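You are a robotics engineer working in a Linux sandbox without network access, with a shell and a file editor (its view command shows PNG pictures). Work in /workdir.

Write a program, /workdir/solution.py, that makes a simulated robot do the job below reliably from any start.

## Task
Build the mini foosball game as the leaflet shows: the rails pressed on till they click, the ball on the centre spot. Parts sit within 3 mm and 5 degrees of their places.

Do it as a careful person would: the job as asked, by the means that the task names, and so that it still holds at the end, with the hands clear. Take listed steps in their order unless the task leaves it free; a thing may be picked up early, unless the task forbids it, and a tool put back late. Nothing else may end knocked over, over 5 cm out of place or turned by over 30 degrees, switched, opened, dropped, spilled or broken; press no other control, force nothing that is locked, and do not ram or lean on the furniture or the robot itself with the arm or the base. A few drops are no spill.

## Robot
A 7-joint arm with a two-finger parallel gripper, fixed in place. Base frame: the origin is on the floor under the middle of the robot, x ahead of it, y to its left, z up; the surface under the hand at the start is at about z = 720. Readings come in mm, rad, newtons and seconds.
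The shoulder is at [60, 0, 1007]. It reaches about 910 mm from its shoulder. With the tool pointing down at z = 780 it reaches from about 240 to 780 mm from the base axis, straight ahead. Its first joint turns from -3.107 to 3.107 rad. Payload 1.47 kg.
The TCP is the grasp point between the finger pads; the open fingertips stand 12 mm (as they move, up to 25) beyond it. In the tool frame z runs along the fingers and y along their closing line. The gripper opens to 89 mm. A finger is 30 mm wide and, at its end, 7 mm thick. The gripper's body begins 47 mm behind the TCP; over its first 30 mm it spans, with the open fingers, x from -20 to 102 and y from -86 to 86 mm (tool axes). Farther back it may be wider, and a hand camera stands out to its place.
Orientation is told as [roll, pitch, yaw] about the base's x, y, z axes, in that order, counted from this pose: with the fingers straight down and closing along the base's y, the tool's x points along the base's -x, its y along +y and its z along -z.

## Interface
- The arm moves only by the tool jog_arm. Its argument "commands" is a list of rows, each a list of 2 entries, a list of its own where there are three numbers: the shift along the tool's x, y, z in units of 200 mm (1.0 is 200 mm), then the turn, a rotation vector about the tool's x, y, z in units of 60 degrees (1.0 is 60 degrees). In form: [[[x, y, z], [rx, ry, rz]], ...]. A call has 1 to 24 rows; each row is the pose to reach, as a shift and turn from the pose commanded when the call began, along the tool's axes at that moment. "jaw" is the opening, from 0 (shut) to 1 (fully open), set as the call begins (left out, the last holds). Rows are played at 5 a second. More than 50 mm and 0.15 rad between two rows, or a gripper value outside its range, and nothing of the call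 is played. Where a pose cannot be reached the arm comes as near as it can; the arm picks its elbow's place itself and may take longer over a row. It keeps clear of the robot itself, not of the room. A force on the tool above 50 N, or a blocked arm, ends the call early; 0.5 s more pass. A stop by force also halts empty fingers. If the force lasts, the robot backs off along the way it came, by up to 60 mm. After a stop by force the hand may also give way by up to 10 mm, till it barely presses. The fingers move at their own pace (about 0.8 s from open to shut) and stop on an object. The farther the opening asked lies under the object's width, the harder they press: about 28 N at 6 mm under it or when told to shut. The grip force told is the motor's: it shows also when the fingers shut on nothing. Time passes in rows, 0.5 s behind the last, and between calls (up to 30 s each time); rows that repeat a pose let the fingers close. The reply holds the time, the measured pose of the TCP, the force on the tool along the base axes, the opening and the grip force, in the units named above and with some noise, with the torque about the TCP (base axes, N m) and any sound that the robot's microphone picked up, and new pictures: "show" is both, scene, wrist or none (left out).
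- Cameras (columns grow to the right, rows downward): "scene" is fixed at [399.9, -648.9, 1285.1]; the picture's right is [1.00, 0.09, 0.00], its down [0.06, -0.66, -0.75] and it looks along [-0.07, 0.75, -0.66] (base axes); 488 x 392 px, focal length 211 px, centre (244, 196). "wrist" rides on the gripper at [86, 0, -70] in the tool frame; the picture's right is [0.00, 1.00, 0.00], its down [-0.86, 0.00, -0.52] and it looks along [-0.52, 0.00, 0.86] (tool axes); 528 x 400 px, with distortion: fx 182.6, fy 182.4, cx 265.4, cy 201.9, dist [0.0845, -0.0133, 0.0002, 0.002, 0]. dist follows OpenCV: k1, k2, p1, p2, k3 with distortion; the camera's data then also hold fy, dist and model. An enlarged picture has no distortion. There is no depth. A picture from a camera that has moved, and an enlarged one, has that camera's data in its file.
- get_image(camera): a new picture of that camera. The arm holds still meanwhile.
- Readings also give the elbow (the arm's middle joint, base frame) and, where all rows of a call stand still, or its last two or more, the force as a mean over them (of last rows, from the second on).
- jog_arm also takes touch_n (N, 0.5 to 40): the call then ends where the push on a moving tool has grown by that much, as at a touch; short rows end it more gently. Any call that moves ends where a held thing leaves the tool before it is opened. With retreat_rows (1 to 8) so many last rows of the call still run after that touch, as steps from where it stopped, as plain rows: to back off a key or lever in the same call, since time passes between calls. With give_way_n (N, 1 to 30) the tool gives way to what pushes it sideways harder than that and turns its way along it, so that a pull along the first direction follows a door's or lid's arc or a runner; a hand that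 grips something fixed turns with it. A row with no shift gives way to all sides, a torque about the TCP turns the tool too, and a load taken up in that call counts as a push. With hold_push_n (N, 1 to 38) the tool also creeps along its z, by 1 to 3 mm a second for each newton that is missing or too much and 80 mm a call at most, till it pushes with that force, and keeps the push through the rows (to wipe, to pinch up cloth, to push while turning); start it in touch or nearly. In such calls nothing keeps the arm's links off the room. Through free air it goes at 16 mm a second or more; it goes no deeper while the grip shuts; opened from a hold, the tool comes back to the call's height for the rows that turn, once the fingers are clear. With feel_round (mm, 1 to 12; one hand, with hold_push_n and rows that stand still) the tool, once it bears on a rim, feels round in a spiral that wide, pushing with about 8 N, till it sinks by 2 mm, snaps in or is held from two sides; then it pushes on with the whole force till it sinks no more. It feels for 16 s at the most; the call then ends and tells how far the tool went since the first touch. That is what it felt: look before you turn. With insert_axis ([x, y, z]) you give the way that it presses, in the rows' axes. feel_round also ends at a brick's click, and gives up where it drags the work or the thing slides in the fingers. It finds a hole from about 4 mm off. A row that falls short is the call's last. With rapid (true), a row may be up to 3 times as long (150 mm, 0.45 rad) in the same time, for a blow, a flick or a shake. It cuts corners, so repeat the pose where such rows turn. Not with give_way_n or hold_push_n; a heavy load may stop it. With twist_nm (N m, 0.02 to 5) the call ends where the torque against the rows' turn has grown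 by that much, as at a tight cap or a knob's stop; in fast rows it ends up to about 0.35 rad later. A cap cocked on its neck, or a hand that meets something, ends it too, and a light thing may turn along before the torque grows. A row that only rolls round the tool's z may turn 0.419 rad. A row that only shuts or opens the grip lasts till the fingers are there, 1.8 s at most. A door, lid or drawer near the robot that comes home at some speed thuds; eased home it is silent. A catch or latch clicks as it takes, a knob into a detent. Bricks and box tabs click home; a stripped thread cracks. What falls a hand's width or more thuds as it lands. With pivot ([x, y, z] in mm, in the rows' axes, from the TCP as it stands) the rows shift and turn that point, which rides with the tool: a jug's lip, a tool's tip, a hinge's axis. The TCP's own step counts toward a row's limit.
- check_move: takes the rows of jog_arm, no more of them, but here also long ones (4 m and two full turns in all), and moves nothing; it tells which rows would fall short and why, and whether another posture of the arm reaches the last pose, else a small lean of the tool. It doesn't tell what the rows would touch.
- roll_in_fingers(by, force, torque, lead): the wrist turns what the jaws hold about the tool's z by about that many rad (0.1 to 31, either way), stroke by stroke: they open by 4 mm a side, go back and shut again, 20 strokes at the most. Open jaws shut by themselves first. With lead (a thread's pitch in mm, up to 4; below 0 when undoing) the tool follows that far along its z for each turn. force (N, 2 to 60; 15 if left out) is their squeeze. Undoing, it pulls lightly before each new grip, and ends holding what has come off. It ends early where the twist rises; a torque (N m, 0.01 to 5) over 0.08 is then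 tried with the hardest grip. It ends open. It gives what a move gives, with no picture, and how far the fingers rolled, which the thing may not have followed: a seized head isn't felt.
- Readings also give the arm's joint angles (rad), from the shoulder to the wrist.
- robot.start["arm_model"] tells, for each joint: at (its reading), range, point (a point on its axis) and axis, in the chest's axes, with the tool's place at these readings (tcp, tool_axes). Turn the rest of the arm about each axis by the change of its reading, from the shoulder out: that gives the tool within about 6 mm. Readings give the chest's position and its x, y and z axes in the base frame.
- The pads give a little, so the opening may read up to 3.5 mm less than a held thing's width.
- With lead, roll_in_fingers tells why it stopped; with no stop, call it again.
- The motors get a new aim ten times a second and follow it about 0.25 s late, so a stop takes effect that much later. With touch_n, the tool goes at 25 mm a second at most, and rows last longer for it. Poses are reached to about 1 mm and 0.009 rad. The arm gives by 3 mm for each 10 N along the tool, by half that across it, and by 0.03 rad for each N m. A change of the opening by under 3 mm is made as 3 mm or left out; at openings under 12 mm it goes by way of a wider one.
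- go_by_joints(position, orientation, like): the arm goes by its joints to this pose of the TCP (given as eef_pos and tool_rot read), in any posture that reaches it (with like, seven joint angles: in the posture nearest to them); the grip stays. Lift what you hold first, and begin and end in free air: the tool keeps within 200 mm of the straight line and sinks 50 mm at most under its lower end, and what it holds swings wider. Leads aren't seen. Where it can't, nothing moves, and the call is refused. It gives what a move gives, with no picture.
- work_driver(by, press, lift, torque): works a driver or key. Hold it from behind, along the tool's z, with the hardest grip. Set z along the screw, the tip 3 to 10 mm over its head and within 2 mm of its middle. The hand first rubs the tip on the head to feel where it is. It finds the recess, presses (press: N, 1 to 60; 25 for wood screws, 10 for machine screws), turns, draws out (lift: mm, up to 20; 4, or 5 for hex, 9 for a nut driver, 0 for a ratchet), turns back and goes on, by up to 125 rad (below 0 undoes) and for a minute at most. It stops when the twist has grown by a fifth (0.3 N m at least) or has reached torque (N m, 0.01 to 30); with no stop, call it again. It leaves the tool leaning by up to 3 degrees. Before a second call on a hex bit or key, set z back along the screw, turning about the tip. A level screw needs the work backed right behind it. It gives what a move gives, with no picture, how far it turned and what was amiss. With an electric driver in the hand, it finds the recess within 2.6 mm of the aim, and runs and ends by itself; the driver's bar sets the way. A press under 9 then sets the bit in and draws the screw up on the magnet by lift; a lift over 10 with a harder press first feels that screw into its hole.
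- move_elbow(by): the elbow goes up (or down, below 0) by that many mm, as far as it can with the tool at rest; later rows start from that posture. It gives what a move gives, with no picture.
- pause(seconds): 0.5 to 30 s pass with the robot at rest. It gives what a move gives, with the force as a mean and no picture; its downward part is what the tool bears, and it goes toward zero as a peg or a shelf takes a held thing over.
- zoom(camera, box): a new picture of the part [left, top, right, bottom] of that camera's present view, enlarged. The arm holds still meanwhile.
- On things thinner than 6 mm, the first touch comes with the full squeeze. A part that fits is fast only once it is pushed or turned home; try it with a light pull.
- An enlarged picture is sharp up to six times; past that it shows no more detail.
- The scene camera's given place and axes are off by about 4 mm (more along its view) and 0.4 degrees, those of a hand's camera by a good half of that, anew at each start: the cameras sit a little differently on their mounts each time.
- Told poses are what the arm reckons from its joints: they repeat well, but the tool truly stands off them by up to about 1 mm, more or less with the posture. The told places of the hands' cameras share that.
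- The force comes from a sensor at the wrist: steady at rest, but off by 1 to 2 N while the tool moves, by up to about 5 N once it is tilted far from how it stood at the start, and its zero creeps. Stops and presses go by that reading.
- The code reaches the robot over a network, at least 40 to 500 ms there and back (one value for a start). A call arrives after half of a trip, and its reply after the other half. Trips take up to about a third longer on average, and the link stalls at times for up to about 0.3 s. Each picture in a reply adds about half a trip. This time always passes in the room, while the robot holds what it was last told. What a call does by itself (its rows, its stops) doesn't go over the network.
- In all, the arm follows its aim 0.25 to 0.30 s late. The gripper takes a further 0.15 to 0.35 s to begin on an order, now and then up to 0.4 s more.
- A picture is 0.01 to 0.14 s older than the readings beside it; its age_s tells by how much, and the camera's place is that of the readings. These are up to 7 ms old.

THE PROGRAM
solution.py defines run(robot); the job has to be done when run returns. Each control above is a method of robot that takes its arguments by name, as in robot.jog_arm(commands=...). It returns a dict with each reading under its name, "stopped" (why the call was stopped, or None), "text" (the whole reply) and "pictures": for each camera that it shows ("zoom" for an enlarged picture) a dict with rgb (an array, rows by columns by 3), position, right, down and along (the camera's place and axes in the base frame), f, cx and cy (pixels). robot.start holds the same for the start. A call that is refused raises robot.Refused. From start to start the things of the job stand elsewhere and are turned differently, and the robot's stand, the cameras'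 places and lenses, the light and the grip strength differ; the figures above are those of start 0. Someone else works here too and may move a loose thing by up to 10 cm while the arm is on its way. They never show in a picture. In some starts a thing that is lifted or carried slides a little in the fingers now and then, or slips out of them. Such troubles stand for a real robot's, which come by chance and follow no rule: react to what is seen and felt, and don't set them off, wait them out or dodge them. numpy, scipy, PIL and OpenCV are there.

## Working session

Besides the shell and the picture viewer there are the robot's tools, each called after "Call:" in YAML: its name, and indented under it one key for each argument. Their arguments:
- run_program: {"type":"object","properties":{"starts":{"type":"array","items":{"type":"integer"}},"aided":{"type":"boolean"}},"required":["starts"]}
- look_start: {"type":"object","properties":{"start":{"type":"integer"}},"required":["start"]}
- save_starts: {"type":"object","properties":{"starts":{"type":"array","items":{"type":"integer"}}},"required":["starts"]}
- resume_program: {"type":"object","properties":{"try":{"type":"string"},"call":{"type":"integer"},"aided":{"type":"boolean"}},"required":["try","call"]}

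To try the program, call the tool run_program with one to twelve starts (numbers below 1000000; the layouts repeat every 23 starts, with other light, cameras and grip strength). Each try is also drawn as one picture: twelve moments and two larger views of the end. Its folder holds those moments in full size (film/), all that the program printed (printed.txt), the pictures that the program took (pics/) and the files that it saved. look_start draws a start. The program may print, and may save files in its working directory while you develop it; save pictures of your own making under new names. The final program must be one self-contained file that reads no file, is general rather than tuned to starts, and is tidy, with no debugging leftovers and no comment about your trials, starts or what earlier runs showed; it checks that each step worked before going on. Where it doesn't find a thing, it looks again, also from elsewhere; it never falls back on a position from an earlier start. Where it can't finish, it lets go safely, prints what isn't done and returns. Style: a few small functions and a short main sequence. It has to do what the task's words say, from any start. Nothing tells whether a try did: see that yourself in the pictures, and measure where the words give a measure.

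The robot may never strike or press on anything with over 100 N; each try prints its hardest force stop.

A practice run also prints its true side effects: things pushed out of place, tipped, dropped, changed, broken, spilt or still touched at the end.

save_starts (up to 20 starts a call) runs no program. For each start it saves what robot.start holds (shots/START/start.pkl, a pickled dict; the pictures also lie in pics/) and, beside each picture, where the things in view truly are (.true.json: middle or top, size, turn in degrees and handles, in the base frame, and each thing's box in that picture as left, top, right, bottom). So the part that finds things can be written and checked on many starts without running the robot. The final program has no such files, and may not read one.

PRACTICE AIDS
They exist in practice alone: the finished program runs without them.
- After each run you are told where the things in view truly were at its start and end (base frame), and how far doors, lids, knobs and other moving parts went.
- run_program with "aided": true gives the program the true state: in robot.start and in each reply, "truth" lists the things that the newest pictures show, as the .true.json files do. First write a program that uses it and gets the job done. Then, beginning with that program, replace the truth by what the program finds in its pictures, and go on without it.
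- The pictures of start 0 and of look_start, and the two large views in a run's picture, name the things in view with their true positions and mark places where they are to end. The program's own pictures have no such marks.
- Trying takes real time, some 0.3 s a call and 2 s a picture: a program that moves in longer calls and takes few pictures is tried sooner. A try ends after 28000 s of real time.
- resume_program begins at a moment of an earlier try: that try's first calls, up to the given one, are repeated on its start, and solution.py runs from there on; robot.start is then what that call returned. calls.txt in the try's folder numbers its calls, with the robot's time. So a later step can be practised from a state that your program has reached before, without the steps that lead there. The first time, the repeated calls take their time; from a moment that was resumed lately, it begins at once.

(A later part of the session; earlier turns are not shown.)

```bash
cd /workdir && ls && wc -l src/* && cat src/10_head.py src/20_shapes.py src/30_arm.py
```

```text
__pycache__
build.sh
dbg
ed.py
lg.sh
pics
runs
shots
sm.sh
solution.py
src
src_019
start0
tmp
tr.sh
  102 src/10_head.py
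  198 src/20_shapes.py
  135 src/30_arm.py
  119 src/40_see.py
   84 src/45_fit.py
  104 src/50_find.py
  136 src/60_world.py
  203 src/70_hand.py
   76 src/90_run.py
 1157 total
"""Builds the mini foosball game. Lengths are in mm, poses are 4x4 matrices.

The hand camera is calibrated on the board. Parts are found by their colours in several views,
and measured, on the table and in the fingers, by fitting their edges to enlarged pictures.
"""
import re
from collections import namedtuple
from contextlib import suppress
from itertools import product

import cv2
import numpy as np
from numpy.linalg import inv, norm
from scipy.optimize import least_squares
from scipy.spatial.transform import Rotation

PI = np.pi
TABLE = 720.0
UP = np.array([0.0, 0.0, 1.0])


class Trouble(Exception):
    """A step did not work."""


# ---------------------------------------------------------------- geometry

def frame(at=(0, 0, 0), turn=(0, 0, 0)):
    pose = np.eye(4)
    pose[:3, :3] = Rotation.from_rotvec(turn).as_matrix()
    pose[:3, 3] = at
    return pose


def turned(yaw, at=(0, 0, 0)):
    return frame(at, (0, 0, yaw))


def raised(pose, by):
    return frame((0, 0, by)) @ pose


def put(pose, points):
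    return np.asarray(points, float) @ pose[:3, :3].T + pose[:3, 3]


def twist(start, end):
    """Shift and rotation vector from one pose to another, along the axes of the first."""
    step = inv(start) @ end
    return np.r_[step[:3, 3], Rotation.from_matrix(step[:3, :3]).as_rotvec()]


def unit(vectors):
    return vectors / (norm(vectors, axis=-1, keepdims=True) + 1e-9)


def heading(vector):
    return np.arctan2(vector[1], vector[0])


def level(pose):
    """The upright axes at a pose."""
    return turned(heading(pose[:3, 0]), pose[:3, 3])


def wrapped(angle):
    return (angle + PI) % (2 * PI) - PI


def spaced(low, high, step):
    """The middles of equal pieces, each at most a step long."""
    count = max(1, int(np.ceil((high - low) / step)))
    return low + (np.arange(count) + 0.5) * (high - low) / count


def lattice(*axes):
    return np.stack(np.meshgrid(*axes, indexing="ij"), -1).reshape(-1, len(axes))


def box(x, y, z):
    """A box as its two corners. A single number stands for that much to both sides."""
    return np.array([sorted(side) if np.ndim(side) else (-side, side) for side in (x, y, z)], float).T


def vertices(boxes):
    return np.where(lattice(*[(0, 1)] * 3), boxes[:, 1:], boxes[:, :1])


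def distance(points, boxes):
    """From each point to the nearest box; negative inside."""
    beyond = np.maximum(boxes[:, 0] - points[:, None], points[:, None] - boxes[:, 1])
    return (norm(np.maximum(beyond, 0), axis=2) + np.minimum(beyond.max(2), 0)).min(1)


def hidden(eye, points, boxes, grow):
    """Which points lie behind a box, seen from the eye."""
    rays = (points - eye + 1e-9)[:, None]
    one, other = (boxes[:, 0] - grow - eye) / rays, (boxes[:, 1] + grow - eye) / rays
    enter, leave = np.minimum(one, other).max(2), np.maximum(one, other).min(2)
    return ((enter < leave) & (enter < 1) & (leave > 0)).any(1)


# ---------------------------------------------------------------- the parts

def segment(start, end):
    """Rows of (point, direction) along a line."""
    start, end = np.array(start, float), np.array(end, float)
    length = norm(end - start)
    shares = spaced(0, 1, 0.4 / length ** 0.45)[:, None]
    return np.c_[start + shares * (end - start), np.tile((end - start) / length, (len(shares), 1))]


def circle(centre, radius, axis, count=24):
    one = unit(np.cross(axis, (0.3, 0.5, 0.1)))
    angles = spaced(0, 2 * PI, 2 * PI / count)[:, None]
    spokes = np.cos(angles) * one + np.sin(angles) * np.cross(axis, one)
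    return np.c_[centre + radius * spokes, np.cross(axis, spokes)]


def creases(boxes):
    """The edges of a union of boxes, without the seams between flush faces."""
    found = []
    for solid, axis, (i, j) in product(boxes, range(3), product((0, 1), repeat=2)):
        across = np.roll(np.eye(3), -axis, 0)[1:]
        corner = solid[i] * across[0] + solid[j] * across[1]
        rows = segment(*(corner + np.eye(3)[axis] * solid[end] for end in (0, 1)))
        filled = sum(distance(rows[:, :3] + 0.2 * np.dot(signs, across), boxes) < 0
                     for signs in product((-1, 1), repeat=2))
        found.append(rows[filled % 2 == 1])
    return np.vstack(found)


def lathe(profile, axis=0):
    """Points on a turned body, from pairs of (place along the axis, radius)."""
    return np.vstack([circle(np.eye(3)[axis] * at, radius, np.eye(3)[axis], 20)[:, :3] for at, radius in profile])


def rounded(solid, radius):
    """Points on a box with rounded edges."""
    ways = unit(lattice(*[(0, 1)] * 3)[1:])
    return np.vstack([np.where(signs, solid[1] + radius * (ways - 1), solid[0] - radius * (ways - 1))
                      for signs in product((0, 1), repeat=3)])


class Shape:
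    """A kind of part. Its x runs along it, its z is up in the game, and the jaws close along its y.

    solids: (colour, box) pairs; edges: those of the solids if none are given;
    turns: in how many turns it is the same; alike: further turns in which its colours look the same;
    rests: the ways it may lie, as (height over the table, roll, pitch); width: between the jaws;
    holds: where the fingertips may take it, as (x, z); entry: how high over its place it meets its guides.
    """

    def __init__(self, name, solids=(), edges=None, turns=1, alike=(), rests=((0, 0, 0),),
                 width=6, holds=(), entry=68, seen_end=False, least=0.15):
        self.flips, self.between_posts = (PI,) if seen_end else (0, PI), "wall" in name or "rail" in name
        self.name, self.width, self.holds, self.entry, self.least = name, width, holds, entry, least
        self.rests = [frame((0, 0, TABLE + height), (roll, pitch, 0)) for height, roll, pitch in rests]
        self.alike = [turned(angle) for angle in (0, *alike)]
        self.twins = [turned(2 * PI * k / turns) for k in range(turns)]
        self.solids, self.boxes = solids, np.array([solid for _, solid in solids])
        self.edges = creases(self.boxes) if edges is None else edges
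        self.size = norm(self.edges[:, :3], axis=1).max()
        self.corners = lattice(*np.c_[self.boxes[:, 0].min(0), self.boxes[:, 1].max(0)])
        self.filling = np.vstack([lattice(*(spaced(*side, 9) for side in solid.T)) for solid in self.boxes])
        self.probes = self.make_probes()

    def make_probes(self):
        """Rows of (point, weight) for each colour: just inside it, and just beside it."""
        random, probes = np.random.default_rng(0), {}
        ways = np.tile(np.vstack([np.eye(3)[:2], -np.eye(3)[:2]] * 3 + [UP, -UP]), (3, 1))
        for colour in sorted({colour for colour, _ in self.solids if colour}):
            own = np.array([solid for name, solid in self.solids if name == colour])
            sizes, rows = np.prod(own[:, 1] - own[:, 0], axis=1), []
            for way, (low, high) in zip(ways, own[random.choice(len(own), len(ways), p=sizes / sizes.sum())]):
                ray = low + random.uniform(0.25, 0.75, 3) * (high - low) + np.arange(-3, 400)[:, None] * way
                gaps = distance(ray, own)
                out = np.argmax(gaps > 8)
                rows += [(*ray[np.flatnonzero(gaps[:out] < 0)[-1] - 2], 1), (*ray[out], -1)]
            probes[colour] = np.array(rows) / (1, 1, 1, len(ways))
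        return probes

    def play(self, shift):
        """The spread of a pose on the table; a rod may also lie aslant, and roll."""
        turn = min(0.25, 1.5 * shift / np.ptp(self.edges[:, 0]))
        return (shift, shift, shift, 0.1, 1.5 * turn, turn) if "rod" in self.name else (shift, shift, 0, 0, 0, turn)

    def outline(self, eye):
        return self.edges[~hidden(eye, self.edges[:, :3], self.boxes, -0.1)]


class Rounded(Shape):
    """A part without sharp edges, made of (colour, points on a convex body) pairs."""

    def __init__(self, name, bodies, **features):
        self.bodies = [points for _, points in bodies]
        margins = [np.sort(np.ptp(points, axis=0))[1] * 0.15 for points in self.bodies]
        cores = [(colour, np.array([points.min(0) + margin, points.max(0) - margin]))
                 for (colour, points), margin in zip(bodies, margins)]
        super().__init__(name, cores, **features)

    def outline(self, eye):
        rows = []
        for points in self.bodies:
            ahead = unit(points.mean(0) - eye)
            one = unit(np.cross(ahead, (0.3, 0.5, 0.1)))
            rays = (points - eye) @ np.c_[one, np.cross(ahead, one), ahead]
            loop = points[cv2.convexHull(np.float32(rays[:, :2] / rays[:, 2:]), returnPoints=False).ravel()]
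            rows += [segment(*ends) for ends in zip(loop, np.roll(loop, 1, 0))]
        rows = np.vstack(rows)
        return rows[~hidden(eye, rows[:, :3], self.boxes, 0)]


def make_board():
    lines = [((-130, y), (130, y)) for y in (-80.7, 80.7)] + [((x, -78), (x, 78)) for x in (-132, 132)]
    for side in (-1, 1):
        lines += [((0, side * 26), (0, side * 78)), ((side * 105.1, -30), (side * 105.1, 30))]
        lines += [((side * 107, y), (side * 130, y)) for y in (-32.5, 32.5)]
    marks = [circle((0, 0, 0.6), radius, UP, 36) for radius in (21.4, 23.6, 6.3)]
    for (start, end), side in product(lines, (-1.1, 1.1)):
        aside = side * unit(np.cross(UP, (*np.subtract(end, start), 0))) + 0.6 * UP
        marks.append(segment(aside + (*start, 0), aside + (*end, 0)))
    solids = [(None, box(172, 105, (-24, -16))), ("green", box(134.7, 105, (-16, 0)))]
    for side in (-1, 1):
        solids += [("green", box((side * 159.3, side * 172), 105, (-16, 0))),
                   ("green", box((side * 134.7, side * 159.3), 74.7, (-16, 0)))]
        solids += [("green", box((side * 134.7, side * 159.3), (y * 99.3, y * 105), (-16, 0))) for y in (-1, 1)]
    edges = np.vstack([creases(np.array([solid for _, solid in solids])), *marks])
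    solids += [(colour, box((side * 107, side * 130), 31, (-1, 0))) for side, colour in ((-1, "red"), (1, "blue"))]
    return Shape("board", solids, edges=edges, rests=[(24, 0, 0)])


def make_post():
    solids = [box(12, 12, (0, 16)), box(6, 6, (16, 84))]
    for x, y in product((-1, 1), repeat=2):
        solids += [box((x * gap, x * 12), (y * gap, y * 12), z) for gap, z in ((3.3, (16, 80)), (5.3, (80, 84)))]
    edges = creases(np.array(solids))
    return Shape("corner post", [("black", solid) for solid in solids], edges=edges[abs(edges[:, 2] - 81.9) > 2],
                 turns=4, alike=(PI / 8, PI / 4, -PI / 8),
                 width=24, holds=[(0, 52)], entry=16, least=0.2)


def make_side_wall():
    solids = [box(140.5, 3, (0, 40))]
    for gap, z in ((3.5, (40, 56)), (6, (56, 60))):
        ends = [-140.5, *(x + side * gap for x in NOTCHES for side in (-1, 1)), 140.5]
        solids += [box(x, 3, z) for x in zip(ends[::2], ends[1::2])]
    notch = ((-6, 60), (-3.5, 56), (-3.5, 40), (3.5, 40), (3.5, 56), (6, 60))
    rim = [(-140.5, 0), (-140.5, 60), *((at + x, z) for at in NOTCHES for x, z in notch), (140.5, 60), (140.5, 0)]
    edges = [segment((x, -3, z), (x, 3, z)) for x, z in rim]
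    edges += [segment((x, y, z), (u, y, w)) for (x, z), (u, w) in zip(rim, rim[1:] + rim[:1]) for y in (-3, 3)]
    return Shape("side wall", [("wood", solid) for solid in solids], edges=np.vstack(edges), turns=2, rests=[(4, 0, 0)],
                 holds=[(10, 34), (80, 34), (-60, 34)], seen_end=True, least=0.11)


def make_goal_wall(colour):
    solids = [box(80.5, 3, (31, 60)), box((-80.5, -30), 3, (0, 31)), box((30, 80.5), 3, (0, 31))]
    net = [box(33, (3, 24), (31, 34)), box(33, (21, 24), (0, 31))]
    net += [box((side * 30, side * 33), (3, 21), (0, 31)) for side in (-1, 1)]
    return Shape(f"{colour} goal wall", [(colour, solid) for solid in solids] + [(None, solid) for solid in net],
                 alike=[PI], holds=[(0, 38)])


def make_rod(colour, players):
    player = [rounded(box(7, 5, (-14, 7.7)), 2.2), rounded(box(6, 3, (-38, -14)), 1),
              lathe([(7.8, 3), (10.3, 4.6), (12.3, 4.6), (15.3, 2.5)], 2)]
    bodies = [(colour, points + (x, 0, 0)) for x in players for points in player]
    bodies += [(None, lathe([(side * 59, 6), (side * 65, 6)])) for side in (-1, 1)]
    bodies += [(None, lathe([(-114.6, 3), (115, 3)])), (colour, lathe([(115, 6), (117.7, 8), (155.6, 8), (158.3, 6)]))]
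    return Rounded(f"{colour} {len(players)}-player rod", bodies, width=10, entry=22, least=0.2,
                   holds=[(np.clip(x, -42, 42), -12) for x in sorted(players, key=lambda x: abs(x - 20))],
                   rests=[(49, 0, 0), (38, 0, 0), *((47, 0, pitch) for pitch in (-0.3, -0.15, 0.15, 0.3))])


def make_rail(name, half):
    solids = [box(half, 7, (8.3, 16)), box(half, (3.3, 7), (0, 8.3)), box(half, (-7, -3.3), (0, 8.3))]
    return Shape(name, [("black", solid) for solid in solids], turns=2, width=14, entry=16,
                 holds=[(max(0, half - 88), 3)], seen_end=True, least=0.21)


NOTCHES = (-105, -35, 35, 105)
BOARD, POST, SIDE_WALL = make_board(), make_post(), make_side_wall()
RED_WALL, BLUE_WALL = make_goal_wall("red"), make_goal_wall("blue")
RED_TWO, RED_THREE = make_rod("red", (-40, 40)), make_rod("red", (-48, 0, 48))
BLUE_TWO, BLUE_THREE = make_rod("blue", (-40, 40)), make_rod("blue", (-48, 0, 48))
LONG_RAIL, SHORT_RAIL = make_rail("long rail", 134), make_rail("short rail", 74)
BALL = Rounded("ball", [("yellow", lathe([(10 * np.cos(angle), 10 * np.sin(angle)) for angle in spaced(0, PI, 0.2)], 2))],
               rests=[(11, 0, 0), (34, 0, 0)], turns=12, width=20, holds=[(0, -3.5)], entry=8)

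STEPS = [(shape, turned(yaw, at)) for shape, yaw, at in [
    *((POST, 0, (x, y, -16)) for x, y in product((-147, 147), (-87, 87))),
    (SIDE_WALL, 0, (0, -87, 0)), (SIDE_WALL, 0, (0, 87, 0)),
    (RED_WALL, PI / 2, (-147, 0, 0)), (BLUE_WALL, -PI / 2, (147, 0, 0)),
    (RED_TWO, -PI / 2, (-105, 0, 43)), (RED_THREE, -PI / 2, (35, 0, 43)),
    (BLUE_THREE, PI / 2, (-35, 0, 43)), (BLUE_TWO, PI / 2, (105, 0, 43)),
    (LONG_RAIL, 0, (0, -87, 52)), (LONG_RAIL, 0, (0, 87, 52)),
    (SHORT_RAIL, PI / 2, (-147, 0, 52)), (SHORT_RAIL, PI / 2, (147, 0, 52)),
    (BALL, 0, (0, 0, 10.3))]]


# ---------------------------------------------------------------- the arm

DOWN = np.diag([-1.0, 1.0, -1.0, 1.0])
FULL_OPENING = 89.0
SPIN_LIMIT = 2.7


def fingertip(opening):
    """How far the fingertips stand beyond the TCP."""
    return np.sqrt(55 ** 2 - (opening / 2 - 9) ** 2) - 30


def hand_boxes(opening):
    """Camera, body, fingers and links, in the tool frame."""
    tip, boxes = fingertip(opening), [box((30, 104), 17, (-125, -52)), box((-22, 31), 50, (-160, -45))]
    for side in (-1, 1):
        for wide, thick, back in ((15.5, 7, (0, 40)), (9, 13, (6, 40)), (15, 19, (36, 52)), (9, 32, (50, 62)),
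                                  (9, 49, (60, 78))):
            boxes.append(box(wide, (side * opening / 2, side * (opening / 2 + thick)), tip - np.array(back)))
    return np.array(boxes)


class Arm:
    def __init__(self, robot):
        self.robot, self.clicks = robot, 0
        self.note(robot.start)
        chest = np.array(robot.start["chest position"])
        self.shoulder = chest + robot.start["arm_model"]["point"][1]

    def note(self, reply):
        self.reply, self.opening = reply, reply["gripper_width"]
        turn = Rotation.from_euler("xyz", reply["tool_rot"]).as_rotvec()
        self.pose = frame(reply["eef_pos"], turn) @ DOWN
        self.clicks += bool(re.search("heard:.*(snap|click)", reply["text"]))

    def call(self, control, **arguments):
        try:
            self.note(control(**arguments))
        except self.robot.Refused as refusal:
            raise Trouble(f"a move was refused ({refusal})") from refusal

    def spare_reach(self, pose):
        """How far the arm is from being stretched out, or from folding onto itself."""
        along = pose[:3, 2]
        flange = pose[:3, 3] - 247 * along - self.shoulder
        wrist = flange - 76 * unit(flange - along * (flange @ along))
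        return min(649 - norm(wrist), norm(flange[:2]) - 185)

    def polar(self, pose):
        """Bearing, radius and height about the shoulder, the last joint's turn, and the tool's lean."""
        x, y, z = pose[:3, 3] - self.shoulder
        bearing = np.arctan2(y, x)
        lean = unit(np.cross(-UP, pose[:3, 2])) * np.arccos(np.clip(-pose[2, 2], -1, 1))
        spin = wrapped(heading((frame(turn=-lean) @ pose)[:3, 0]) - bearing)
        return np.r_[bearing, np.hypot(x, y), z, spin, put(turned(-bearing), lean)]

    def from_polar(self, bearing, radius, height, spin, *lean):
        base = turned(bearing, self.shoulder)
        return base @ frame((radius, 0, height), lean or (0, 0, 0)) @ turned(spin + PI) @ DOWN

    def follow(self, poses, **options):
        """Passes through the poses; tells whether a touch that was asked for ended the move."""
        for first in range(0, len(poses), 24):
            steps = [twist(self.pose, pose) for pose in poses[first:first + 24]]
            rows = [[list(step[:3] / 200), list(step[3:] * 3 / PI)] for step in steps]
            self.call(self.robot.jog_arm, commands=rows, **options)
            if self.reply["stopped"] and "left the tool" in self.reply["stopped"]:
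                raise Trouble("it slipped out of the fingers")
            if self.reply["stopped"] and options.keys() - {"jaw"}:
                return True
            if self.reply["stopped"] or "out of reach" in self.reply["text"] and \
                    norm(twist(self.pose, poses[:first + 24][-1])[:3]) > 5:
                raise Trouble("the arm did not get there")
        return False

    def line(self, goal, step=25, **options):
        way = twist(self.pose, goal)
        count = int(max(norm(way[:3]) / step, norm(way[3:]) / 0.1)) + 1
        return self.follow([self.pose @ frame(*(way * k / count).reshape(2, 3)) for k in range(1, count + 1)],
                           **options)

    def settle(self, goal, held):
        """Brings a held part closely to the goal. The joints stick in small steps, so each try backs off first."""
        axes = turned(self.polar(goal)[0], (goal @ held)[:3, 3])
        aside = axes @ frame((2, 3, 6), (0.012, 0.012, -0.012)) @ inv(axes) @ goal
        for _ in range(4):
            stopped = self.follow([aside] * 2 + [goal] * 3, touch_n=4)
            miss = twist(goal @ held, self.pose @ held)
            if stopped or (norm(miss[:2]) < 0.35 and norm(miss[3:]) < 0.005):
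                return

    def swing(self, goal, **options):
        """Goes round the shoulder, the way that the last joint allows, drawing in while it turns."""
        start, end = self.polar(self.pose), self.polar(goal)
        way = end - start
        way[0] = wrapped(way[0])
        middle = start + way / 2
        draw_in = np.clip(middle[1] - 440, 0, 150) * min(1, abs(way[3]) / 1.2)
        length = np.hypot(way[0] * max(start[1], end[1]), norm(way[1:3])) + 2 * draw_in
        count = int(max(length / 28, (abs(way[0] + way[3]) + norm(way[4:])) / 0.085)) + 3
        shares = np.arange(1, count + 1) / count
        shares -= np.sin(2 * PI * shares) / (6 * PI)
        inward = np.eye(len(way))[1] * draw_in
        self.follow([self.from_polar(*(start + share * way - inward * np.sin(PI * share))) for share in (*shares, 1)],
                    **options)

    def rise(self, height, **options):
        if self.pose[2, 3] < height - 5:
            self.line(raised(self.pose, height - self.pose[2, 3]), **options)

    def travel(self, goal, height, **options):
        """Up to the height, across, and down to the goal."""
        if abs(self.reply["joint angles"][2]) > 0.6:
            self.straighten()
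        self.rise(height)
        below = max(0, height - goal[2, 3])
        self.swing(raised(goal, below), **options)
        if below:
            self.line(goal)

    def straighten(self):
        """Puts the elbow, which drifts aside as the arm moves, over the line from the shoulder to the hand."""
        self.rise(self.shoulder[2] - 80)
        bearing, radius, height, spin = self.polar(self.pose)[:4]
        spin = np.clip(spin, -SPIN_LIMIT, SPIN_LIMIT)
        goal = self.from_polar(bearing, np.clip(radius, 350, 550), max(height, -30), spin)
        angles = Rotation.from_matrix((goal @ DOWN)[:3, :3]).as_euler("xyz")
        with suppress(Trouble):
            self.call(self.robot.go_by_joints, position=list(goal[:3, 3]), orientation=list(angles),
                      like=[bearing, 0, 0, 2, 0, 1.2, -spin])

    def jaws(self, opening):
        self.follow([self.pose] * 3, jaw=opening / FULL_OPENING)
```

```bash
cd /workdir && cat src/40_see.py src/45_fit.py src/50_find.py
```

```text
# ---------------------------------------------------------------- pictures

HUES = {"red": (3, 12, 0.45), "yellow": (55, 10, 0.5), "green": (125, 30, 0.28), "blue": (222, 25, 0.35)}


def ramp(values, middle, width):
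    return np.clip(0.5 + (values - middle) / width, 0, 1)


def wooden(rgb):
    """Where a picture is yellower than the table, but not as brown as the stands."""
    logs, most = np.log(rgb + 8), rgb.max(2)
    table = (most >= np.median(most)) & (rgb.min(2) > 0.55 * most) | (most == most.max())
    red, green, blue = np.moveaxis(logs - np.median(logs[table], 0), 2, 0)
    share = ramp(green - blue - 0.6 * (red - green) + 0.4 * np.maximum(green - 0.15, 0), 0.13, 0.1)
    share *= ramp(red - green, -0.16, 0.06) * ramp(2 * green - blue - red, -0.03, 0.08) * ramp(most, 45, 30)
    glaring = ramp(rgb[..., 1], 229, 12) * ramp(rgb[..., 1] - rgb[..., 2], 18, 10) * ramp(red - green, -0.14, 0.06)
    return np.maximum(share, glaring)


def coloured(rgb, colour):
    """How much each pixel has the colour."""
    hue, saturation, value = cv2.split(cv2.cvtColor(rgb, cv2.COLOR_RGB2HSV))
    if colour == "wood":
        return wooden(rgb)
    if colour == "black":
        dark = ramp(-value * (1 + saturation) / max(np.percentile(value, 75), 150), -0.62, 0.25)
        return dark * ramp(-value * saturation, -32, 14)
    middle, width, least = HUES[colour]
    near = ramp(-abs((hue - middle + 180) % 360 - 180), -width, 6)
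    return near * ramp(saturation, least, 0.15) * ramp(value, 45, 30)


def camera_pose(picture):
    axes = np.c_[picture["right"], picture["down"], picture["along"]]
    return frame(picture["position"], Rotation.from_matrix(axes).as_rotvec())


class View:
    """A picture without distortion, its camera's pose, and the hand that stands in the way."""

    def __init__(self, picture, pose, hand, opening):
        self.rgb = cv2.GaussianBlur(picture["rgb"].astype(np.float32), (0, 0), 0.7)
        self.focal, self.centre = picture["f"], np.array([picture["cx"], picture["cy"]]) - 0.5
        self.pose, self.hand, self.opening = pose, hand, opening

    def colour(self, name, others):
        """For each pixel: how much it has this colour, and whether the fingers and other parts leave it free."""
        share = coloured(self.rgb, name)
        free = np.ones_like(share)
        for boxes, pose in [(hand_boxes(self.opening)[2:], self.hand), *others]:
            for corners in put(pose, vertices(boxes)):
                if boxes is not BOARD.boxes and self.local(corners)[:, 2].min() > 10:
                    cv2.fillConvexPoly(free, cv2.convexHull(self.pixels(corners).astype(np.int32)), 0)
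        free = cv2.erode(free, np.ones((5, 5)), borderValue=0)
        return np.dstack([share * free, free])

    def local(self, points):
        return put(inv(self.pose), points)

    def pixels(self, points):
        local = self.local(points)
        return self.centre + self.focal * local[..., :2] / np.maximum(local[..., 2:], 1e-3)

    def sees(self, points, others=()):
        at, eye = self.pixels(points), self.pose[:3, 3]
        seen = ((at > 3) & (at < np.array(self.rgb.shape[1::-1]) - 4)).all(1)
        for boxes, pose in [(hand_boxes(self.opening)[1:], self.hand), *others]:
            seen[seen] = ~hidden(put(inv(pose), eye), put(inv(pose), points[seen]), boxes, 1.0)
        return seen

    def sample(self, image, points):
        at = self.pixels(points).astype(np.float32)
        return cv2.remap(image, at, None, cv2.INTER_LINEAR, borderMode=cv2.BORDER_REPLICATE)


class Camera:
    """The hand camera; self.mount is its pose in the tool frame."""

    def __init__(self, arm):
        self.arm, self.lens = arm, arm.robot.start["pictures"]["wrist"]
        self.size = np.array(self.lens["rgb"].shape[1::-1], float)
        self.mount = inv(arm.pose) @ camera_pose(self.lens)

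    def zoom(self, low, high):
        half = self.size * np.clip(((high - low) / self.size).max() / 2, 0.085, 0.5)
        middle = np.clip((low + high) / 2, half, self.size - half)
        region = [int(value) for value in (*(middle - half), *(middle + half))]
        picture = self.arm.robot.zoom(camera="wrist", box=region)["pictures"]["zoom"]
        return View(picture, self.arm.pose @ self.mount, self.arm.pose, self.arm.opening)

    def look(self):
        """A picture of all that lies ahead of the fingers."""
        return self.zoom(self.size * (0.125, 0), self.size * (0.875, 0.75))

    def study(self, shape, pose, rows=120):
        """Enlarged pictures of a part, strip by strip."""
        local = put(inv(self.arm.pose @ self.mount) @ pose, shape.edges[:, :3])
        rays = local[:, :2] / np.maximum(local[:, 2:], 1)
        squared = np.minimum((rays ** 2).sum(1, keepdims=True), 2)
        bend = 1 + self.lens["dist"][0] * squared + self.lens["dist"][1] * squared ** 2
        at = np.clip((self.lens["cx"], self.lens["cy"]) + self.lens["f"] * rays * bend, 0, self.size * (1, 0.82))
        (left, top), (right, bottom) = at.min(0) - 18, at.max(0) + 18
        cuts = np.linspace(max(top, 0), bottom, int((bottom - max(top, 0)) / max(rows, 0.75 * (right - left))) + 2)
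        return [self.zoom(np.array([left, a - 5]), np.array([right, b + 5])) for a, b in zip(cuts, cuts[1:])]

    def scene(self):
        picture = self.arm.robot.get_image(camera="scene")["pictures"]["scene"]
        return View(picture, camera_pose(picture), self.arm.pose, self.arm.opening)

    def stance(self, target, spin, away, lean=0.0):
        """A tool pose that has the target in the middle of the free view, leaning where it is far."""
        offset = (self.mount[0, 3] - 0.3 * away, 0, self.mount[2, 3] + away)
        bearing = heading(target - self.arm.shoulder)
        poses = [turned(bearing, target) @ frame(turn=(0, -lean - more, 0)) @ turned(spin + PI) @ DOWN
                 @ frame(np.negative(offset)) for more in (0, 0.15, -0.15, 0.3, -0.3, 0.45, 0.6, 0.75)]
        return max(poses, key=lambda pose: min(self.arm.spare_reach(pose), 15))


# ---------------------------------------------------------------- measuring by edges

def edges_near(view, shape, pose, reach, others):
    """The outline's points in view, the way across them, and the picture's edges along that way."""
    eye = view.pose[:3, 3]
    rows = shape.outline(put(inv(pose), eye))
    points, along = put(pose, rows[:, :3]), rows[:, 3:] @ pose[:3, :3].T
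    across = np.cross(along, unit(points - eye))
    keep = (norm(across, axis=1) > 0.3) & view.sees(points, others)
    if keep.sum() < 8:
        return None
    points, along, across = points[keep], along[keep], unit(across[keep])
    pixel = np.median(view.local(points)[:, 2]) / view.focal
    count = int(reach / (0.7 * pixel)) + 6
    offsets = np.arange(-count, count + 1) * 0.7 * pixel
    lines = points[:, None] + offsets[:, None] * across[:, None]
    profile = sum(view.sample(view.rgb, lines + k * pixel * along[:, None]) for k in (-1.5, 0, 1.5)) / 3
    slope = norm(np.sqrt(profile[:, 2:] + 20) - np.sqrt(profile[:, :-2] + 20), axis=2)
    before, here, after = slope[:, :-2], slope[:, 1:-1], slope[:, 2:]
    peaks = np.where((here > before) & (here >= after), here, 0)
    where = offsets[2:-2] + 0.35 * pixel * (before - after) / np.minimum(before - 2 * here + after, -1e-6)
    best = np.argsort(-peaks, axis=1)[:, :8]
    strength = np.take_along_axis(peaks, best, 1) ** 2
    return (points, across, np.take_along_axis(where, best, 1), strength / (strength + 0.4),
            np.full(len(points), pixel))


class Matching:
    """Outline points and the edges near them. A step of the pose moves the points by lever @ step."""

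    def __init__(self, lever, where, weights, pixel):
        self.lever, self.where, self.weights, self.pixel = lever, where, weights, pixel

    def match(self, steps, slack):
        """After each step: the edge that suits each point best, and how well."""
        blur = np.maximum(slack * norm(self.lever, axis=1), 0.7 * self.pixel + 0.1)[:, None]
        match = self.weights * np.exp(-0.5 * ((self.where - (steps @ self.lever.T)[..., None]) / blur) ** 2)
        return self.where[np.arange(len(blur)), match.argmax(-1)], match.max(-1)

    def best(self, steps, slack, count=1):
        score = self.match(steps, slack)[1].mean(1) - 0.003 * (steps ** 2).sum(1)
        return steps[np.argsort(-score)[:count]]

    def refine(self, steps, slacks, moved=0):
        for slack in slacks:
            edge, match = self.match(steps, slack)
            trust = self.lever.T * (match / (self.pixel + 0.2) ** 2)[:, None] * min(1, 100 / len(self.pixel))
            pull = trust @ edge[..., None] - np.reshape(moved, (-1, 1))
            steps = np.linalg.solve(trust @ self.lever + np.eye(6), pull)[..., 0]
        return steps

    def search(self):
        """The step, within the whole spread, that lays most of the outline on edges."""
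        some = slice(None, None, len(self.lever) // 250 + 1)
        rough = Matching(self.lever[some], self.where[some], self.weights[some], self.pixel[some])
        steps = rough.best(np.random.default_rng(0).uniform(-1, 1, (1500, 6)), 0.08, 40)
        steps = rough.refine(np.vstack([steps, np.zeros((1, 6))]), (0.1, 0.06, 0.06, 0.03, 0.03, 0, 0))
        step = self.best(steps, 0)
        for axis in np.eye(6)[self.lever.any(0)]:
            step = self.best(np.vstack([step, step + (np.linspace(-1, 1, 61)[:, None] - step) * axis]), 0.02)
        return step


def fit(shape, pose, views, spread, axes=None, others=()):
    """Moves the pose onto the edges in the views; returns it and the share of its outline that is seen.

    spread: how far off the pose may be, along and about the given axes (by default its own).
    """
    axes, spread = (pose if axes is None else axes), np.array(spread, float)
    start, moved = pose, np.zeros(6)
    reach = spread[:3].max() + spread[3:].max() * shape.size
    for share in (1, 0.2, 0.05):
        found = [edges_near(view, shape, pose, reach * share + 0.5, others) for view in views]
        if not any(found):
            return start, 0.0
        points, across, *edges = map(np.concatenate, zip(*filter(None, found)))
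        across = across @ axes[:3, :3]
        matching = Matching(np.c_[across, np.cross(put(inv(axes), points), across)] * spread, *edges)
        step = matching.refine(matching.search() if share == 1 else np.zeros((1, 6)), (0.02, 0, 0, 0), moved)
        moved = moved + step[0]
        pose = axes @ frame(*(moved * spread).reshape(2, 3)) @ inv(axes) @ start
    return pose, matching.match(step, 0)[1].mean()


# ---------------------------------------------------------------- finding by colour

def filled(views, colour, points, others):
    """How well the views agree that the colour is at these points (an array of rows by columns)."""
    shown, seen = np.moveaxis(sum(view.sample(view.colour(colour, others), points) for view in views), -1, 0)
    return (shown / (seen + 0.1)) ** 2


def contrast(shape, pose, views, others):
    """Near 1 where the part's colours fill its place and stop at its bounds."""
    return np.mean([filled(views, colour, put(pose, rows[None, :, :3]), others) @ rows[:, 3]
                    for colour, rows in shape.probes.items()])


def measure(shape, pose, views, shift, others=()):
    """Fits a part at rest that may be off by the shift; returns how sure that is, and its pose."""
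    fits = [fit(shape, pose @ turn, views, shape.play(shift), level(pose), others) for turn in shape.alike]
    pose, support = max(fits, key=lambda result: result[1])
    return support * contrast(shape, pose, views, others), pose


def apart(shape, one, other):
    """How far the part's corners lie from each other in two poses."""
    return min(norm(put(one @ twin, shape.corners) - put(other, shape.corners), axis=1).max()
               for twin in shape.twins)


def overlaps(shape, pose, others):
    """How many of the others, given as (boxes, pose), take up the part's place."""
    points = put(pose, shape.filling)
    return sum(np.mean(distance(put(inv(place), points), boxes) < 2) > 0.15 for boxes, place in others)


class Search:
    """Looks for one kind of part in a space above the table, in which the views mark its colours."""

    def __init__(self, shape, views, middle, half, others=(), cell=3.0):
        self.shape, self.views, self.others, self.cell = shape, views, others, cell
        self.axes = turned(heading(middle[:3, 0]), (*middle[:2, 3], TABLE)) @ frame((-half[0], -half[1], 0))
        sides = [np.arange(0, side, cell) for side in (2 * half[0], 2 * half[1], 115)]
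        cells = put(self.axes, lattice(*sides)).astype(np.float32).reshape(len(sides[0]), -1, 3)
        self.spaces = {colour: np.pad(filled(views, colour, cells, others).reshape(*map(len, sides))[1:, 1:], 
                                      ((1, 1), (1, 1), (0, 1))) for colour in shape.probes}
        self.random = np.random.default_rng(0)

    def scores(self, turns, places):
        total = 0
        for colour, rows in self.shape.probes.items():
            cells = np.rint((turns @ rows[:, :3].T + places[..., None]) / self.cell).astype(int)
            space = self.spaces[colour]
            total += space.ravel()[np.ravel_multi_index(cells.transpose(1, 0, 2), space.shape, "clip")] @ rows[:, 3]
        return total / len(self.spaces)

    def seeds(self, count):
        """Poses in which some point of the part lies on a narrow patch of its colour."""
        colour, random = min(self.spaces, key=lambda name: self.spaces[name].sum()), self.random
        space, inside = self.spaces[colour], self.shape.probes[colour][::2, :3]
        side = int(self.shape.size / self.cell) | 1
        patches = np.maximum(space - cv2.blur(space, (side, side)), 0) ** 3 + 1e-9
        rests = np.array(self.shape.rests)[random.integers(len(self.shape.rests), size=count)]
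        turns = Rotation.from_rotvec(random.uniform(-PI, PI, (count, 1)) * UP).as_matrix() @ rests[:, :3, :3]
        arms = (turns @ inside[random.integers(len(inside), size=count), :, None])[..., 0]
        layers = np.rint((rests[:, 2, 3] + arms[:, 2] - TABLE) / self.cell).clip(0, space.shape[2] - 1)
        cells = np.c_[np.zeros((count, 2)), layers]
        for layer in np.unique(layers):
            shares, chosen = np.cumsum(patches[..., int(layer)], dtype=float), layers == layer
            drawn = np.searchsorted(shares, random.uniform(0, shares[-1], chosen.sum()))
            cells[chosen, :2] = np.transpose(np.unravel_index(drawn, space.shape[:2]))
        places = self.cell * cells - arms
        places[:, 2] = rests[:, 2, 3] - TABLE
        return turns, places

    def guesses(self):
        """Poses that suit the colours, the best first."""
        turns, places = self.seeds(60000)
        scores = self.scores(turns, places)
        for count, step in [(4000, 12)] * 8 + [(1500, 6)] * 10 + [(500, 2)] * 14:
            order = np.argsort(-scores)
            kinds = np.rint(np.c_[places, turns[:, :, 0] * self.shape.corners[-1, 0] / 3][order] / 8) @ self.random.random(6)
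            best = order[np.sort(np.unique(kinds, return_index=True)[1])]
            best = np.resize(best[:count], count)
            turns, places, scores = turns[best], places[best], scores[best]
            moves = self.random.normal(0, step, (count, 6)) * self.random.random((count, 6)) * (1, 1, 0, 0, 0, 1)
            tried = Rotation.from_rotvec(moves[:, 3:] / self.shape.size).as_matrix() @ turns, places + moves[:, :3]
            better = self.scores(*tried) > scores
            turns[better], places[better] = tried[0][better], tried[1][better]
            scores[better] = self.scores(turns[better], places[better])
        return [self.axes @ frame(places[k], Rotation.from_matrix(turns[k]).as_rotvec()) for k in np.argsort(-scores)]

    def find(self, count=1):
        """The poses of up to that many such parts."""
        shape, tried, rated, found = self.shape, [], [], []
        for pose in self.guesses():
            if len(tried) < 2 + 2 * count and all(apart(shape, pose, other) > 25 for _, other in tried) \
                    and overlaps(shape, pose, tried) < 2 and not overlaps(shape, pose, self.others):
                tried.append((shape.boxes, pose))
                rated.append(measure(shape, pose, self.views, 2.5 * self.cell, self.others))
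        self.debug = sorted(rated, key=lambda entry: -entry[0])
        for rating, pose in sorted(rated, key=lambda entry: -entry[0]):
            if rating > shape.least and not overlaps(shape, pose, [(shape.boxes, other) for other in found]):
                found.append(pose)
        return found[:count]
```

```bash
cd /workdir && cat src/60_world.py
```

```text
# ---------------------------------------------------------------- where things are

CLEAR = 832.0
SEARCH_ORDER = (SIDE_WALL, RED_WALL, BLUE_WALL, RED_THREE, BLUE_THREE, RED_TWO, BLUE_TWO, LONG_RAIL, SHORT_RAIL,
                POST, BALL)


class World:
    """The board, the parts that are built in (placed on the board) and the loose ones (placed in the room)."""

    def __init__(self, robot):
        self.arm = Arm(robot)
        self.camera = Camera(self.arm)
        self.board, self.built, self.loose, self.surveys = None, [], [], 0

    def things(self):
        return [(BOARD, self.board), *((shape, self.board @ spot) for shape, spot in self.built), *self.loose]

    def solids(self):
        return [(shape.boxes, pose) for shape, pose in self.things()]

    def forget(self, shape, pose):
        self.loose = [(kind, other) for kind, other in self.loose if kind is not shape or apart(shape, pose, other) > 1]

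    def bench(self):
        """Axes under the board's middle, with y away from the robot."""
        away = self.board[:3, 1] @ (self.board[:3, 3] - self.arm.shoulder)
        return self.board @ turned(PI * (away < 0), (0, 0, -24))

    def steps(self):
        """The leaflet's steps; of two like parts, the one on the robot's side comes first."""
        facing = inv(self.board) @ raised(self.bench(), 24)
        return [(shape, facing @ spot if len(shape.twins) > 1 else spot) for shape, spot in STEPS]

    def view_of(self, target, spin, away, lean=0.0):
        with suppress(Trouble):
            self.arm.travel(self.camera.stance(np.array(target), spin, away, lean), CLEAR + 60)
        return self.camera.look()

    def find_board(self):
        """Looks where the scene camera suggests, and then all along the robot's front."""
        hint = Search(BOARD, [self.camera.scene()], frame(self.arm.shoulder), (750, 750), cell=8.0).guesses()[0]
        bearing = self.arm.polar(self.arm.pose)[0]
        spots = [hint, *(turned(bearing + turn, self.arm.shoulder) @ frame((520, 0, 0)) for turn in (0, 0.7, -0.7))]
        for spot in spots:
            view = self.view_of((*spot[:2, 3], TABLE), 0, 380)
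            for self.board in Search(BOARD, [view], spot, (350, 350), cell=5.0).find():
                return
        raise Trouble("the board was not found")

    def calibrate(self):
        """Finds how the camera truly sits on the hand, from the board seen in several directions."""
        marks, seen = BOARD.edges[::10, :3], []
        for spin, away, lean in ((0, 200, 0.3), (1.2, 230, 0), (2.5, 230, 0.15), (0, 260, -0.2), (-1.5, 230, 0)):
            view = self.view_of(self.board[:3, 3], spin, away, lean)
            pose = fit(BOARD, self.board, [view], (16, 16, 0, 0, 0, 0.05))[0]
            pose, support = fit(BOARD, pose, [view], (2, 2, 8, 0.015, 0.015, 0.01))
            if support > 0.45:
                shown = marks[view.sees(put(pose, marks))]
                seen.append((view, shown, view.pixels(put(pose, shown))))

        def misses(values):
            error, board = frame(values[:3], values[3:6]), self.board @ turned(values[9], values[6:9])
            pixels = [view.pixels(put(view.pose @ inv(view.pose @ error) @ board, shown)) - at
                      for view, shown, at in seen]
            return np.r_[0.3 * np.vstack(pixels).ravel(), values[:3] / 3, values[3:6] / 0.007, values[8] / 0.5]

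        if len(seen) < 3:
            raise Trouble("the board was not seen well enough")
        values = least_squares(misses, np.zeros(10), x_scale="jac", loss="soft_l1").x
        self.camera.mount = self.camera.mount @ frame(values[:3], values[3:6])
        self.board = self.board @ turned(values[9], values[6:9])

    def track_board(self, view, held=(), shift=4):
        """Measures the board anew in a close view."""
        others = [*self.solids()[1:], *held]
        pose, support = fit(BOARD, self.board, [view], (shift, shift, 1.5, 0, 0, shift / 200), others=others)
        if support < 0.4:
            raise Trouble("the board is not where it was")
        self.board = pose

    def check_board(self):
        try:
            self.track_board(self.view_of(self.board[:3, 3], 0, 250), shift=16)
        except Trouble:
            self.find_board()

    def survey(self):
        """Looks over the whole bench from both sides, each time from other places, and lists the loose parts."""
        bench, views, side = self.bench(), [], (-1) ** self.surveys
        for spin, y, order in ((0, -50, 1), (2.6 * side, -130, -1)):
            views += [self.view_of(put(bench, (x - 40 * (side < 0), y, 0)), spin, 360)
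                      for x in np.linspace(-500, 460, 7)[::order]]
        self.loose, self.surveys = [], self.surveys + 1
        for shape in SEARCH_ORDER:
            missing = sum(kind is shape for kind, _ in STEPS) - sum(kind is shape for kind, _ in self.built)
            if missing:
                search = Search(shape, views, bench @ frame((0, -50, 0)), (760, 350), self.solids(), 4.0)
                self.loose += [(shape, pose) for pose in search.find(missing)]

    def locate(self, shape):
        """Where such parts lie."""
        for _ in range(2):
            if not any(kind is shape for kind, _ in self.loose):
                self.survey()
        poses = [pose for kind, pose in self.loose if kind is shape]
        if not poses:
            raise Trouble("it was not found")
        return poses

    def search_near(self, shape, spot):
        """Looks round about for a part that has been moved or has fallen; returns its pose in a list, if found."""
        along = self.bench()[:2, 0]
        views = [self.view_of((*(spot[:2] + shift * along), TABLE), spin, 320)
                 for spin, shift in ((0, -120), (0, 120), (1.3, 0), (2.6, 120), (2.6, -120))]
        found = Search(shape, views, frame(spot), (300, 300), self.solids()).find()
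        self.loose += [(shape, pose) for pose in found]
        return found

    def inspect(self, shape, spot):
        """Measures a part against the board, from above and from beside; returns its pose, if it is about there."""
        arm, views = self.arm, []
        for side in (0, 70):
            arm.line(max((arm.pose @ frame((0, way, 0)) for way in (-side, side)), key=arm.spare_reach))
            views.append(self.camera.look())
            self.track_board(views[-1], [(shape.boxes, self.board @ spot)])
            views[-1].pose, views[-1].hand = inv(self.board) @ views[-1].pose, inv(self.board) @ views[-1].hand
        others = [(kind.boxes, place) for kind, place in self.built]
        fits = [fit(shape, spot, views, (shift, shift, shift, 5 * turn, turn, turn), others=others)
                for shift, turn in ((2, 0.01), (8, 0.05))]
        pose, support = max(fits[0], (fits[1][0], fits[1][1] - 0.03), key=lambda result: result[1])
        if support < 0.3:
            raise Trouble("it is not seen in its place")
        return pose
```

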